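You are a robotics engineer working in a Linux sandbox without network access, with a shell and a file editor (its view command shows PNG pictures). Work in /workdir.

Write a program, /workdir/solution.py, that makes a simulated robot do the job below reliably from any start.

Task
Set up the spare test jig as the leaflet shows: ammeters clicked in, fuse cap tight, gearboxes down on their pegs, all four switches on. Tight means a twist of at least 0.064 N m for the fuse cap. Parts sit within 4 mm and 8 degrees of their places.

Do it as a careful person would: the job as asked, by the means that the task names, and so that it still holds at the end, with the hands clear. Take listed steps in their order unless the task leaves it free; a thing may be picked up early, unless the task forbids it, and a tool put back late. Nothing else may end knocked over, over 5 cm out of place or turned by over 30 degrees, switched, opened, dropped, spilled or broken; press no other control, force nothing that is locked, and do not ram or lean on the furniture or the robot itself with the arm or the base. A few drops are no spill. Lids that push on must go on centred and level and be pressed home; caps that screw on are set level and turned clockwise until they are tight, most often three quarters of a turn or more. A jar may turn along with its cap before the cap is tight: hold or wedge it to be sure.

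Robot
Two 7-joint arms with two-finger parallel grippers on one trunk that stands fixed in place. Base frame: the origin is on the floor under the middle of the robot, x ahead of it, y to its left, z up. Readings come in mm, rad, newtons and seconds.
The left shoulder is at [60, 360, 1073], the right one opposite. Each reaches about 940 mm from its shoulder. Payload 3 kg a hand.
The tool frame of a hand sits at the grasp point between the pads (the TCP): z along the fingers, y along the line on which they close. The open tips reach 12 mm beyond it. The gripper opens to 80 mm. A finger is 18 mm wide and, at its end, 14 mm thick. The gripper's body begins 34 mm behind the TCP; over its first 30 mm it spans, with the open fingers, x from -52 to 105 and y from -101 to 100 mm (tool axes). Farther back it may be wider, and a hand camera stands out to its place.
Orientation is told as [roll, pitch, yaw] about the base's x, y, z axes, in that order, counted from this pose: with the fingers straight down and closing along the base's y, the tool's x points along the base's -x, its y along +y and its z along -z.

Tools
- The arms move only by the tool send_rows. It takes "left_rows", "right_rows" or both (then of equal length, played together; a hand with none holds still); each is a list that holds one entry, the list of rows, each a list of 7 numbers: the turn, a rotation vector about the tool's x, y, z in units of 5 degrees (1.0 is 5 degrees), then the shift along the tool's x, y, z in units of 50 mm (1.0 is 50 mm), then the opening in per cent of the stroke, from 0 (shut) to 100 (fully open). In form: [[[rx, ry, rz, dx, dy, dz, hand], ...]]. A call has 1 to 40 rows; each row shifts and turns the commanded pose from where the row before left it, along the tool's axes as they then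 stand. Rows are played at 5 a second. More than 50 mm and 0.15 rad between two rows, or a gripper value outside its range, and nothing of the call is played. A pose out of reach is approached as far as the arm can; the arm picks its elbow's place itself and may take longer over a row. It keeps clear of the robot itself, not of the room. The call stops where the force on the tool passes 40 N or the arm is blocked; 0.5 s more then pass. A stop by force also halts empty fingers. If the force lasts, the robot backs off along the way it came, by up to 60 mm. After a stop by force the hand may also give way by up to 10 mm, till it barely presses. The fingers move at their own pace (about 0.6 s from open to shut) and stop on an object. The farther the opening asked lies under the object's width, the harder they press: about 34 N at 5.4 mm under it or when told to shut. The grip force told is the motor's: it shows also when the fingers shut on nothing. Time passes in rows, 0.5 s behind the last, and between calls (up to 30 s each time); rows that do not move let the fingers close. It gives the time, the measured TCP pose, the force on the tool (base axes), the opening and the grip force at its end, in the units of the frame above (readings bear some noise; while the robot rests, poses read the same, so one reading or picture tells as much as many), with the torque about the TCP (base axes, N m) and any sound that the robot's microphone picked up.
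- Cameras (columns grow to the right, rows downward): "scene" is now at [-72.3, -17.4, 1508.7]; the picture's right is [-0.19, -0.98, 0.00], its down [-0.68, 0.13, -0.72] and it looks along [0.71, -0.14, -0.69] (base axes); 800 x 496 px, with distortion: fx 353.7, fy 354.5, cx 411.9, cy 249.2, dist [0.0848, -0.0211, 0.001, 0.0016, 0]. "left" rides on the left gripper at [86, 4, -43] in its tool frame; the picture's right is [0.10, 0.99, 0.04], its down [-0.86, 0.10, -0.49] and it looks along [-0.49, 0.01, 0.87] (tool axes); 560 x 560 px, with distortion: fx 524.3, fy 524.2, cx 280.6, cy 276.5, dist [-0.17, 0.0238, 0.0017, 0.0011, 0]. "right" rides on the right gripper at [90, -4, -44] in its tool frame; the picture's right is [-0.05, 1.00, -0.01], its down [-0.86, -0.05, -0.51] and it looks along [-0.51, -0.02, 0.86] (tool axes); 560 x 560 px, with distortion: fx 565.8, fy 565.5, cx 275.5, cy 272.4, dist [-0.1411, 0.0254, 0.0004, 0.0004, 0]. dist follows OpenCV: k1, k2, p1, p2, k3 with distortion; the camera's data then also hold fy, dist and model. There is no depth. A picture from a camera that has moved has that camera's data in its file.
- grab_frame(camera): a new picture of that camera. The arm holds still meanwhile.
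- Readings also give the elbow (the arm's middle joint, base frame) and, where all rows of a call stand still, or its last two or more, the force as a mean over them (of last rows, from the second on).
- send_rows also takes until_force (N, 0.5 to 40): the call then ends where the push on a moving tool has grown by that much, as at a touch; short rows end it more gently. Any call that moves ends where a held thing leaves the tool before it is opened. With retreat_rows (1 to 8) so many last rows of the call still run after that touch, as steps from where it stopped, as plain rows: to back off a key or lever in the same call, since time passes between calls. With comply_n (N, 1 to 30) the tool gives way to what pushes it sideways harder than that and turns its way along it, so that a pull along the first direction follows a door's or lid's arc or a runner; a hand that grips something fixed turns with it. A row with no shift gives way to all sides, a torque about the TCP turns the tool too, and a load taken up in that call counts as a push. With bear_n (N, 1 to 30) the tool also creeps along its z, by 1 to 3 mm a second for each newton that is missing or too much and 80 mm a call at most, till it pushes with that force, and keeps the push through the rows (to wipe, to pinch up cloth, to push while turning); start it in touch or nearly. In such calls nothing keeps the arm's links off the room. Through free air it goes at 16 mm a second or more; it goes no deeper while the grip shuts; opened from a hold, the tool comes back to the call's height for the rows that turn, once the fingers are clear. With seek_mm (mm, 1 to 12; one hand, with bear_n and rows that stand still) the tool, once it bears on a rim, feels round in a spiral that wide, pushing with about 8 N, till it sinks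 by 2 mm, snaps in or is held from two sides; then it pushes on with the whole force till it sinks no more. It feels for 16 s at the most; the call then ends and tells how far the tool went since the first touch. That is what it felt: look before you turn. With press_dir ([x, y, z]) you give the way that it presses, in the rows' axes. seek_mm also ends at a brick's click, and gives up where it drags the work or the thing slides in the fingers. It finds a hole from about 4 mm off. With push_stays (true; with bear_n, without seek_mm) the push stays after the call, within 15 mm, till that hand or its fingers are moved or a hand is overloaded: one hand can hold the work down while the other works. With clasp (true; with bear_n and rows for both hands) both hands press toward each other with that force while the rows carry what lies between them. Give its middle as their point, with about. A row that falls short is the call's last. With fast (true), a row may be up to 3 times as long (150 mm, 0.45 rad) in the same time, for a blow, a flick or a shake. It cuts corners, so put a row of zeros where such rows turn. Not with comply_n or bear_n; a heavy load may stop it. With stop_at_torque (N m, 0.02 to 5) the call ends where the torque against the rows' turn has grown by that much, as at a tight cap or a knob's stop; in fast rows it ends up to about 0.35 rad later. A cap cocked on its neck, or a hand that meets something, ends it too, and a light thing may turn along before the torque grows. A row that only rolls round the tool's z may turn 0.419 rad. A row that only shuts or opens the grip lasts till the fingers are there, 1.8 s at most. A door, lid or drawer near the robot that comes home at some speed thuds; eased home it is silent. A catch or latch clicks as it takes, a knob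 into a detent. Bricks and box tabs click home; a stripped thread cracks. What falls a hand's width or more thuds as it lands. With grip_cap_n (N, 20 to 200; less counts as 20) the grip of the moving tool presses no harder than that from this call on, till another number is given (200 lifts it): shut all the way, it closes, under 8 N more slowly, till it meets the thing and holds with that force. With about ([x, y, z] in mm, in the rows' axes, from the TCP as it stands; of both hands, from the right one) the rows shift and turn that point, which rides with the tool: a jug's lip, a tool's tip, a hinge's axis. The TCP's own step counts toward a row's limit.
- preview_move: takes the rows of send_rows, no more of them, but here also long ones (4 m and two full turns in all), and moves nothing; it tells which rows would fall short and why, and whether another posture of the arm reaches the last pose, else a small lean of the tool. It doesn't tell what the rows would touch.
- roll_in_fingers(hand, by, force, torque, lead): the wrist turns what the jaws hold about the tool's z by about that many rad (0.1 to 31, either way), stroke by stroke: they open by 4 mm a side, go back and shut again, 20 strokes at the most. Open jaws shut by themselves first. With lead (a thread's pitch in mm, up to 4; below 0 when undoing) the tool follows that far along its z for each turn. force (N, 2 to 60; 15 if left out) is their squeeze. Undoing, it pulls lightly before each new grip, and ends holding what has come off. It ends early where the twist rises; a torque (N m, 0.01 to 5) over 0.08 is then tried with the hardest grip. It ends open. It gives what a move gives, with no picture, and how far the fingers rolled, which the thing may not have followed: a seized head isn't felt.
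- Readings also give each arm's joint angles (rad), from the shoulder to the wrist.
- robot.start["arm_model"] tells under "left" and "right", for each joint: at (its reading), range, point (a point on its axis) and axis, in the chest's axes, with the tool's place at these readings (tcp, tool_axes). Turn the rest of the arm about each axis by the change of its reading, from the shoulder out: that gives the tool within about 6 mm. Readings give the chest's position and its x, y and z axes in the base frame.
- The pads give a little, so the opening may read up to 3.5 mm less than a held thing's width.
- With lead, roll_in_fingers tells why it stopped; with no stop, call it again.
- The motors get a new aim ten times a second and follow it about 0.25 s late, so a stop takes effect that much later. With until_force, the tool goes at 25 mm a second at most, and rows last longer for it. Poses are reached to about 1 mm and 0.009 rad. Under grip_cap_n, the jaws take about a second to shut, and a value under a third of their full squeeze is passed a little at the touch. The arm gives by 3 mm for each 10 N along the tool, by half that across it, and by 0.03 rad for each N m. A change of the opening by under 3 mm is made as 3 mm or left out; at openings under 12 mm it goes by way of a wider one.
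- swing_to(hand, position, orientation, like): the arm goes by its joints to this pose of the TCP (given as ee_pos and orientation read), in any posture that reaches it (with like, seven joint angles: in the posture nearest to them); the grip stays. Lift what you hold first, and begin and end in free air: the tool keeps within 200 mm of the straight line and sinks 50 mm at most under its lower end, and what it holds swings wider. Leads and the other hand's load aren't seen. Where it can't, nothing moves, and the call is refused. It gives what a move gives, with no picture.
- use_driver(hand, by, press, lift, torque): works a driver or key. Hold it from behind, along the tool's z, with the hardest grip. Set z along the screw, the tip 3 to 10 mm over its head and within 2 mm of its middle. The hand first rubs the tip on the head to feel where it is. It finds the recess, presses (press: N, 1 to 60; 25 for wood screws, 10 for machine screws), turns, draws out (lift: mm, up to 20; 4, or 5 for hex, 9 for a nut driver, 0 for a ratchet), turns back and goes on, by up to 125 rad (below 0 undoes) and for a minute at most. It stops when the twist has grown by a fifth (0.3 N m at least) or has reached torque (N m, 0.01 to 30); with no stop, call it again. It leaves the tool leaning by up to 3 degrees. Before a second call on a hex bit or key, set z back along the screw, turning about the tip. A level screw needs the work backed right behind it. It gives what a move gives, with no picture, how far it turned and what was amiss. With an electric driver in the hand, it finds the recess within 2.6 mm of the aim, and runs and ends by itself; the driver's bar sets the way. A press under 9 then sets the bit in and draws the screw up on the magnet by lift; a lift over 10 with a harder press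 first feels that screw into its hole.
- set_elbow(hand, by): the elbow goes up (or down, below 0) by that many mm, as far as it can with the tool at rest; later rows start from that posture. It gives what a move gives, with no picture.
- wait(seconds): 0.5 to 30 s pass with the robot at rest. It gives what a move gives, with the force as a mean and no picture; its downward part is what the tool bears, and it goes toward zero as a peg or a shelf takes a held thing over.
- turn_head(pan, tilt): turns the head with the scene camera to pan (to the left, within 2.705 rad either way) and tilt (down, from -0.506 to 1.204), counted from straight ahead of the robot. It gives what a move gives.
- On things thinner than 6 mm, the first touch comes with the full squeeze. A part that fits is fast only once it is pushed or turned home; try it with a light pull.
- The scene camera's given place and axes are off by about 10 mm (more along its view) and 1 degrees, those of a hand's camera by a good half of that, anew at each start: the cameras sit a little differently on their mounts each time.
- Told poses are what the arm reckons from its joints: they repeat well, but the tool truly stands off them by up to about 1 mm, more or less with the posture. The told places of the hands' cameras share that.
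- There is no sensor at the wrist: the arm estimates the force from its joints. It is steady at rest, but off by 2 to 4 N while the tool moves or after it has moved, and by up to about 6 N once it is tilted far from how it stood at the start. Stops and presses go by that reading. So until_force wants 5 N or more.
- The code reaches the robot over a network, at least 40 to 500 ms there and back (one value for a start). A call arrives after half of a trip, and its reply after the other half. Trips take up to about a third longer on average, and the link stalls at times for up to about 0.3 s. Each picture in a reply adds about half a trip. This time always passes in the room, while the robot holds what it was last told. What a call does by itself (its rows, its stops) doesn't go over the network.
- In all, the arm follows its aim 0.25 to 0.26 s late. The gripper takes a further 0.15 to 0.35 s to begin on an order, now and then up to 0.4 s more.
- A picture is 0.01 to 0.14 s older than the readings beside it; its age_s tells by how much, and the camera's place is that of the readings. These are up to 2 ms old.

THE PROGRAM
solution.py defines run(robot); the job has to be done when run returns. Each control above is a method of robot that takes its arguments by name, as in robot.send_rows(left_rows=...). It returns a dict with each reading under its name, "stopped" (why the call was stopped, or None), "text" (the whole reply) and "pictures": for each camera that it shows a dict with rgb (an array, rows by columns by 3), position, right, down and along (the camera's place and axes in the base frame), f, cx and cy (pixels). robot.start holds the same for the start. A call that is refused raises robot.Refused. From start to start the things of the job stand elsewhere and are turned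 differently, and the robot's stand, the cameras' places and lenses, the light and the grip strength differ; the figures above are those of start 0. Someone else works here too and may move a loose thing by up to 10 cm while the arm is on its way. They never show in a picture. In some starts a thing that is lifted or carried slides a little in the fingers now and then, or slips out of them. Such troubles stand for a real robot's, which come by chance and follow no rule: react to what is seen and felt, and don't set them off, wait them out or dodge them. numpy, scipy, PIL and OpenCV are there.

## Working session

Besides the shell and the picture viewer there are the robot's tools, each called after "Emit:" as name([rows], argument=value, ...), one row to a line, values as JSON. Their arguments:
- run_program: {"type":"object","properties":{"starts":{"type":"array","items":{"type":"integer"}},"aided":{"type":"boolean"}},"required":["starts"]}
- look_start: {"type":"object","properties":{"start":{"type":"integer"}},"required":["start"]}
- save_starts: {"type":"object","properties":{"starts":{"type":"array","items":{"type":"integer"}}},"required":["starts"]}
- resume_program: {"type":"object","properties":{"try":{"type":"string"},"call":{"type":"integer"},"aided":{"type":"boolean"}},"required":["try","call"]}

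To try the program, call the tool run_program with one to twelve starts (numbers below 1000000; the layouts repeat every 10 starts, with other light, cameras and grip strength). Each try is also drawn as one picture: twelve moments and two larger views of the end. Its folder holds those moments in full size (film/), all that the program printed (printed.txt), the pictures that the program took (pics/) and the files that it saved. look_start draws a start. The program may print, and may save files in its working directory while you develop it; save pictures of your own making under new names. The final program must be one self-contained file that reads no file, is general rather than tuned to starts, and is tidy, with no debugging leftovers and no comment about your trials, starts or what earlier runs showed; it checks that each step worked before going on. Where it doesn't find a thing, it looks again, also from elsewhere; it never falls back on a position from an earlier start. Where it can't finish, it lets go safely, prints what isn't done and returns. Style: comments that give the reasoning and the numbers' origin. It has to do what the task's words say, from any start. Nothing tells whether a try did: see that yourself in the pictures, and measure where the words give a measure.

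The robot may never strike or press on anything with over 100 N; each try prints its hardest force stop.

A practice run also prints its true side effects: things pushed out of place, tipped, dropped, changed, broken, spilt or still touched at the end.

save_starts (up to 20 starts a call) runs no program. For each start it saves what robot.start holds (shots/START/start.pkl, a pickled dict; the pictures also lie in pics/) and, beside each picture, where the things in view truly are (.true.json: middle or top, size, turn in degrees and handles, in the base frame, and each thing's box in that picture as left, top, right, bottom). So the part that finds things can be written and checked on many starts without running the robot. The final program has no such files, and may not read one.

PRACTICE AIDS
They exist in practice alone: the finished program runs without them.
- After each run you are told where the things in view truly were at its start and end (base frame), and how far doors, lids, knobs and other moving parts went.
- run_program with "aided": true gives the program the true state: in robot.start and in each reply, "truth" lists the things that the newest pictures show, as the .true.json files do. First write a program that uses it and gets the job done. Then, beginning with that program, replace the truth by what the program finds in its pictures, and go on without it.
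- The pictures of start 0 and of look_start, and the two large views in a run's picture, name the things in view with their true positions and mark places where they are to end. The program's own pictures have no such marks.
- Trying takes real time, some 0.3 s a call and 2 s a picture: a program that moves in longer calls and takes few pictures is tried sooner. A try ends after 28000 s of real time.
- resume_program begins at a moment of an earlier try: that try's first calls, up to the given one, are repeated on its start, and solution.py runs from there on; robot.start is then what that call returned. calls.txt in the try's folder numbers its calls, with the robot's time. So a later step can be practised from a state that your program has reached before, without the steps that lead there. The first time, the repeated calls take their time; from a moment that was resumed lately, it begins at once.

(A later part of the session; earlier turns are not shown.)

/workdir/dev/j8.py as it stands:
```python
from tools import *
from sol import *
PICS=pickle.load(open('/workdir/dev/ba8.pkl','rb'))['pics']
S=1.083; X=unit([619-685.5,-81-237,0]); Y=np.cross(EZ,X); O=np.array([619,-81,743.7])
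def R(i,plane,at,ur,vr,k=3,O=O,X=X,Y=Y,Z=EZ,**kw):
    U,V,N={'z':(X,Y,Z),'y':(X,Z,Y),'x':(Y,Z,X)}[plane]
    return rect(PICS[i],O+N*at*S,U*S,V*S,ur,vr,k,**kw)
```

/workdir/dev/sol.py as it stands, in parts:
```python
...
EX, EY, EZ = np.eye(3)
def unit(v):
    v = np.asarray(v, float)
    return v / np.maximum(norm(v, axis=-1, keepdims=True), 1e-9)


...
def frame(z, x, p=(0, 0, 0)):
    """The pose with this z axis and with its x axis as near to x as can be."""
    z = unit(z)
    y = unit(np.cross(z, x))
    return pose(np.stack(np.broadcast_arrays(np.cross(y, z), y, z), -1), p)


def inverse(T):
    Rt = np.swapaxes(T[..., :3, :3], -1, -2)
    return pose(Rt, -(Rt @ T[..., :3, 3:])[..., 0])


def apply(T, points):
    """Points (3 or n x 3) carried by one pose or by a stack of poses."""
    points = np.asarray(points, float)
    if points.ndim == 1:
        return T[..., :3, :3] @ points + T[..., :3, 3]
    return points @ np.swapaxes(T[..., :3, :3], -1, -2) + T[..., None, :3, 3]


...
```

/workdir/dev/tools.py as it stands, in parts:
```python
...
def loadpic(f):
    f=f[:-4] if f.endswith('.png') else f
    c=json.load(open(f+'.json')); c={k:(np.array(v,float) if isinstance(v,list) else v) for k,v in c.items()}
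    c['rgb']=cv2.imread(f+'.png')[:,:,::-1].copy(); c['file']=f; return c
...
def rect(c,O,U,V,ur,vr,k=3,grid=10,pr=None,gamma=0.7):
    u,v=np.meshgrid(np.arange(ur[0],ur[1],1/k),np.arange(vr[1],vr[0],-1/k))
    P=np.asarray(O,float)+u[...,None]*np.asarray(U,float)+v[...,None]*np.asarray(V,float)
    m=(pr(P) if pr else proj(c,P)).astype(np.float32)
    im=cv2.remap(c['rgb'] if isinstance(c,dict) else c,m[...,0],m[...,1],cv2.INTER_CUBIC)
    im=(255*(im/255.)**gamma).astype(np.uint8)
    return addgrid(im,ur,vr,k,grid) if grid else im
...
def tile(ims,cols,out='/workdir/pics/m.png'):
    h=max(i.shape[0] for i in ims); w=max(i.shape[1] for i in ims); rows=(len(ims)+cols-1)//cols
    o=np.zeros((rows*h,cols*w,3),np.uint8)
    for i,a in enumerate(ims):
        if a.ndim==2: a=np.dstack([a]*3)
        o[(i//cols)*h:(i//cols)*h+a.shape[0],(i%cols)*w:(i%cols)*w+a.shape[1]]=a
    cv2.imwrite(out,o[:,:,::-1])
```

View /workdir/pics/m.png

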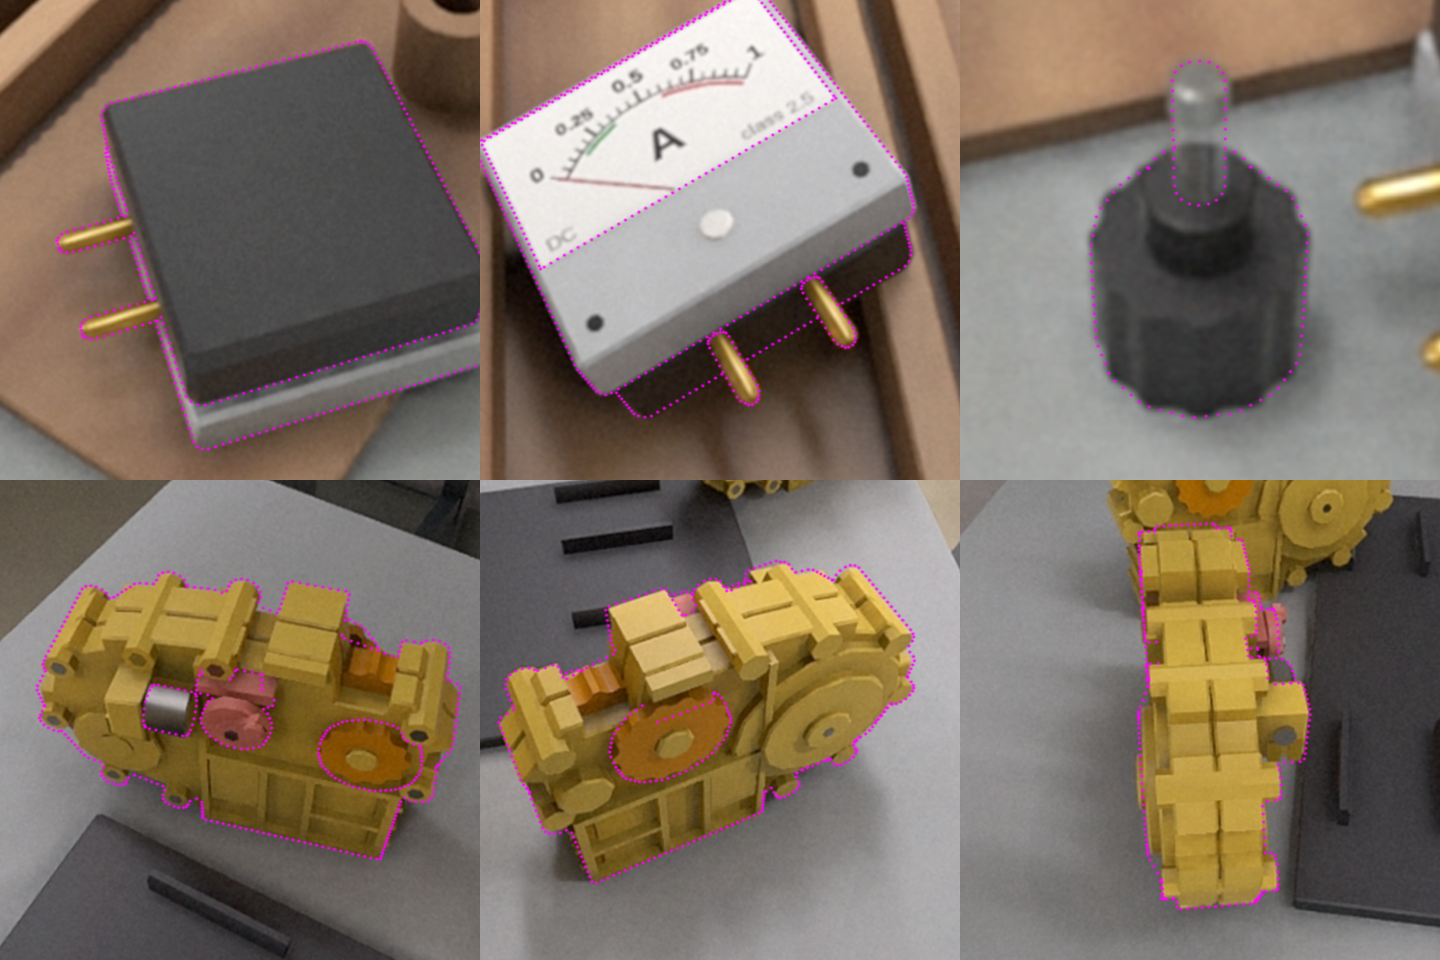

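```bash
cd /workdir/dev && cat > truth.py <<'E'
from tools import *
from sol import *
def truth(layout):
    out={}; sw={}
    for s in (layout%10,layout%10+10):
        for t in json.load(open(f'/workdir/shots/{s}/pics/000_scene.true.json'))['things']:
            if 'switch' in t['name']: sw[('first','second','third','fourth').index(t['name'].split()[2])]=np.array(t['pivot'])
            elif not any(norm(np.subtract(t['centre'],o['centre']))<5 for o in out.get(t['name'],[])): out.setdefault(t['name'],[]).append(t)
    k=np.array(list(sw)); d,c=np.polyfit(k-1.5,np.array(list(sw.values())),1); s=norm(d)/100; X=unit(d*[1,1,0])
    out['scale']=s; out['jig']=frame(EZ,X,c+X*12*s-EZ*53*s); return out
E
python3 - <<'E'
from truth import *
ims=[]
for s in range(10,20):
    t=truth(s); J=t['jig']; c=loadpic(f'../shots/{s}/pics/000_scene')
    ims.append(rect(c,J[:3,3],J[:3,0],J[:3,1],(-700,750),(-200,700),0.4,100,gamma=1))
    print(s,round(t['scale'],3),J[:3,3],[np.round(apply(inverse(J),x['centre'])[:2]).astype(int).tolist() for n in('yellow gearbox','plug-in ammeter','fuse cap','meter holder') for x in t.get(n,[])])
from j8 import R
a=np.radians(-103); X=np.array([np.cos(a),np.sin(a),0]); H=dict(O=np.array([705,-338,743.7]),X=X,Y=np.cross(EZ,X))
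ims.append(R(15,'z',23,(-140,140),(-90,90),2,grid=20,gamma=1,O=H['O'],X=H['Y'],Y=-H['X']))
ims.append(R(23,'z',6,(-140,140),(-90,90),2,grid=20,gamma=1,O=H['O'],X=H['Y'],Y=-H['X']))
tile(ims,3)
E
```

```text
10 0.988 [ 619.07 -145.81  735.61] [[-384, 45], [-227, 107], [-297, 216], [-450, 155], [537, 207], [518, 63], [242, 131], [399, -36], [305, 128], [378, 139]]
11 1.015 [622.01  78.38 735.19] [[-225, 176], [-228, 49], [-166, 280], [-434, 260], [420, 322], [261, 134], [363, 205], [325, -42], [268, 61], [418, 161]]
12 1.051 [607.01 163.45 740.29] [[-470, 61], [-279, 139], [-265, 284], [-466, 262], [310, 90], [404, -42], [260, 99], [498, 217], [245, -36], [381, 128]]
13 1.067 [578.66  92.64 735.43] [[-289, 136], [-342, 21], [-416, 302], [-190, 265], [400, 154], [172, 282], [93, 299], [301, 268], [533, 41], [387, 178]]
14 3.324 [335.84 -78.59 218.3 ] [[101, 578], [152, 414], [436, 522], [197, 376], [537, -49], [484, -302], [309, -179], [604, -256], [482, -199], [505, -175]]
15 0.933 [ 590.05 -199.42  747.57] [[-441, 8], [-270, -9], [-198, 261], [-492, 150], [307, 317], [467, 281], [456, 169], [404, 320], [396, -3]]
16 0.931 [633.1  130.34 734.64] [[-279, 132], [-237, 43], [-275, 300], [-499, 104], [536, 126], [479, -18], [474, 272], [548, 1], [397, 263], [415, 129]]
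17 1.005 [575.36 -54.   731.72] [[-488, 118], [-255, -22], [-408, 309], [-149, 267], [498, 70], [480, 191], [246, 125], [300, 245], [341, 377], [384, 104]]
18 1.083 [649.57  65.28 743.59] [[-433, 52], [-272, -6], [-443, 185], [-241, 246], [514, 137], [370, 93], [425, 234], [306, 296], [503, 82], [383, 137]]
19 1.057 [602.91   8.14 745.98] [[-240, 169], [-334, -25], [-454, 24], [-459, 159], [517, 183], [402, 395], [503, 55], [307, 385], [244, 294], [418, 216]]/workdir/dev/truth.py:9: RankWarning: Polyfit may be poorly conditioned
  k=np.array(list(sw)); d,c=np.polyfit(k-1.5,np.array(list(sw.values())),1); s=norm(d)/100; X=unit(d*[1,1,0])
```

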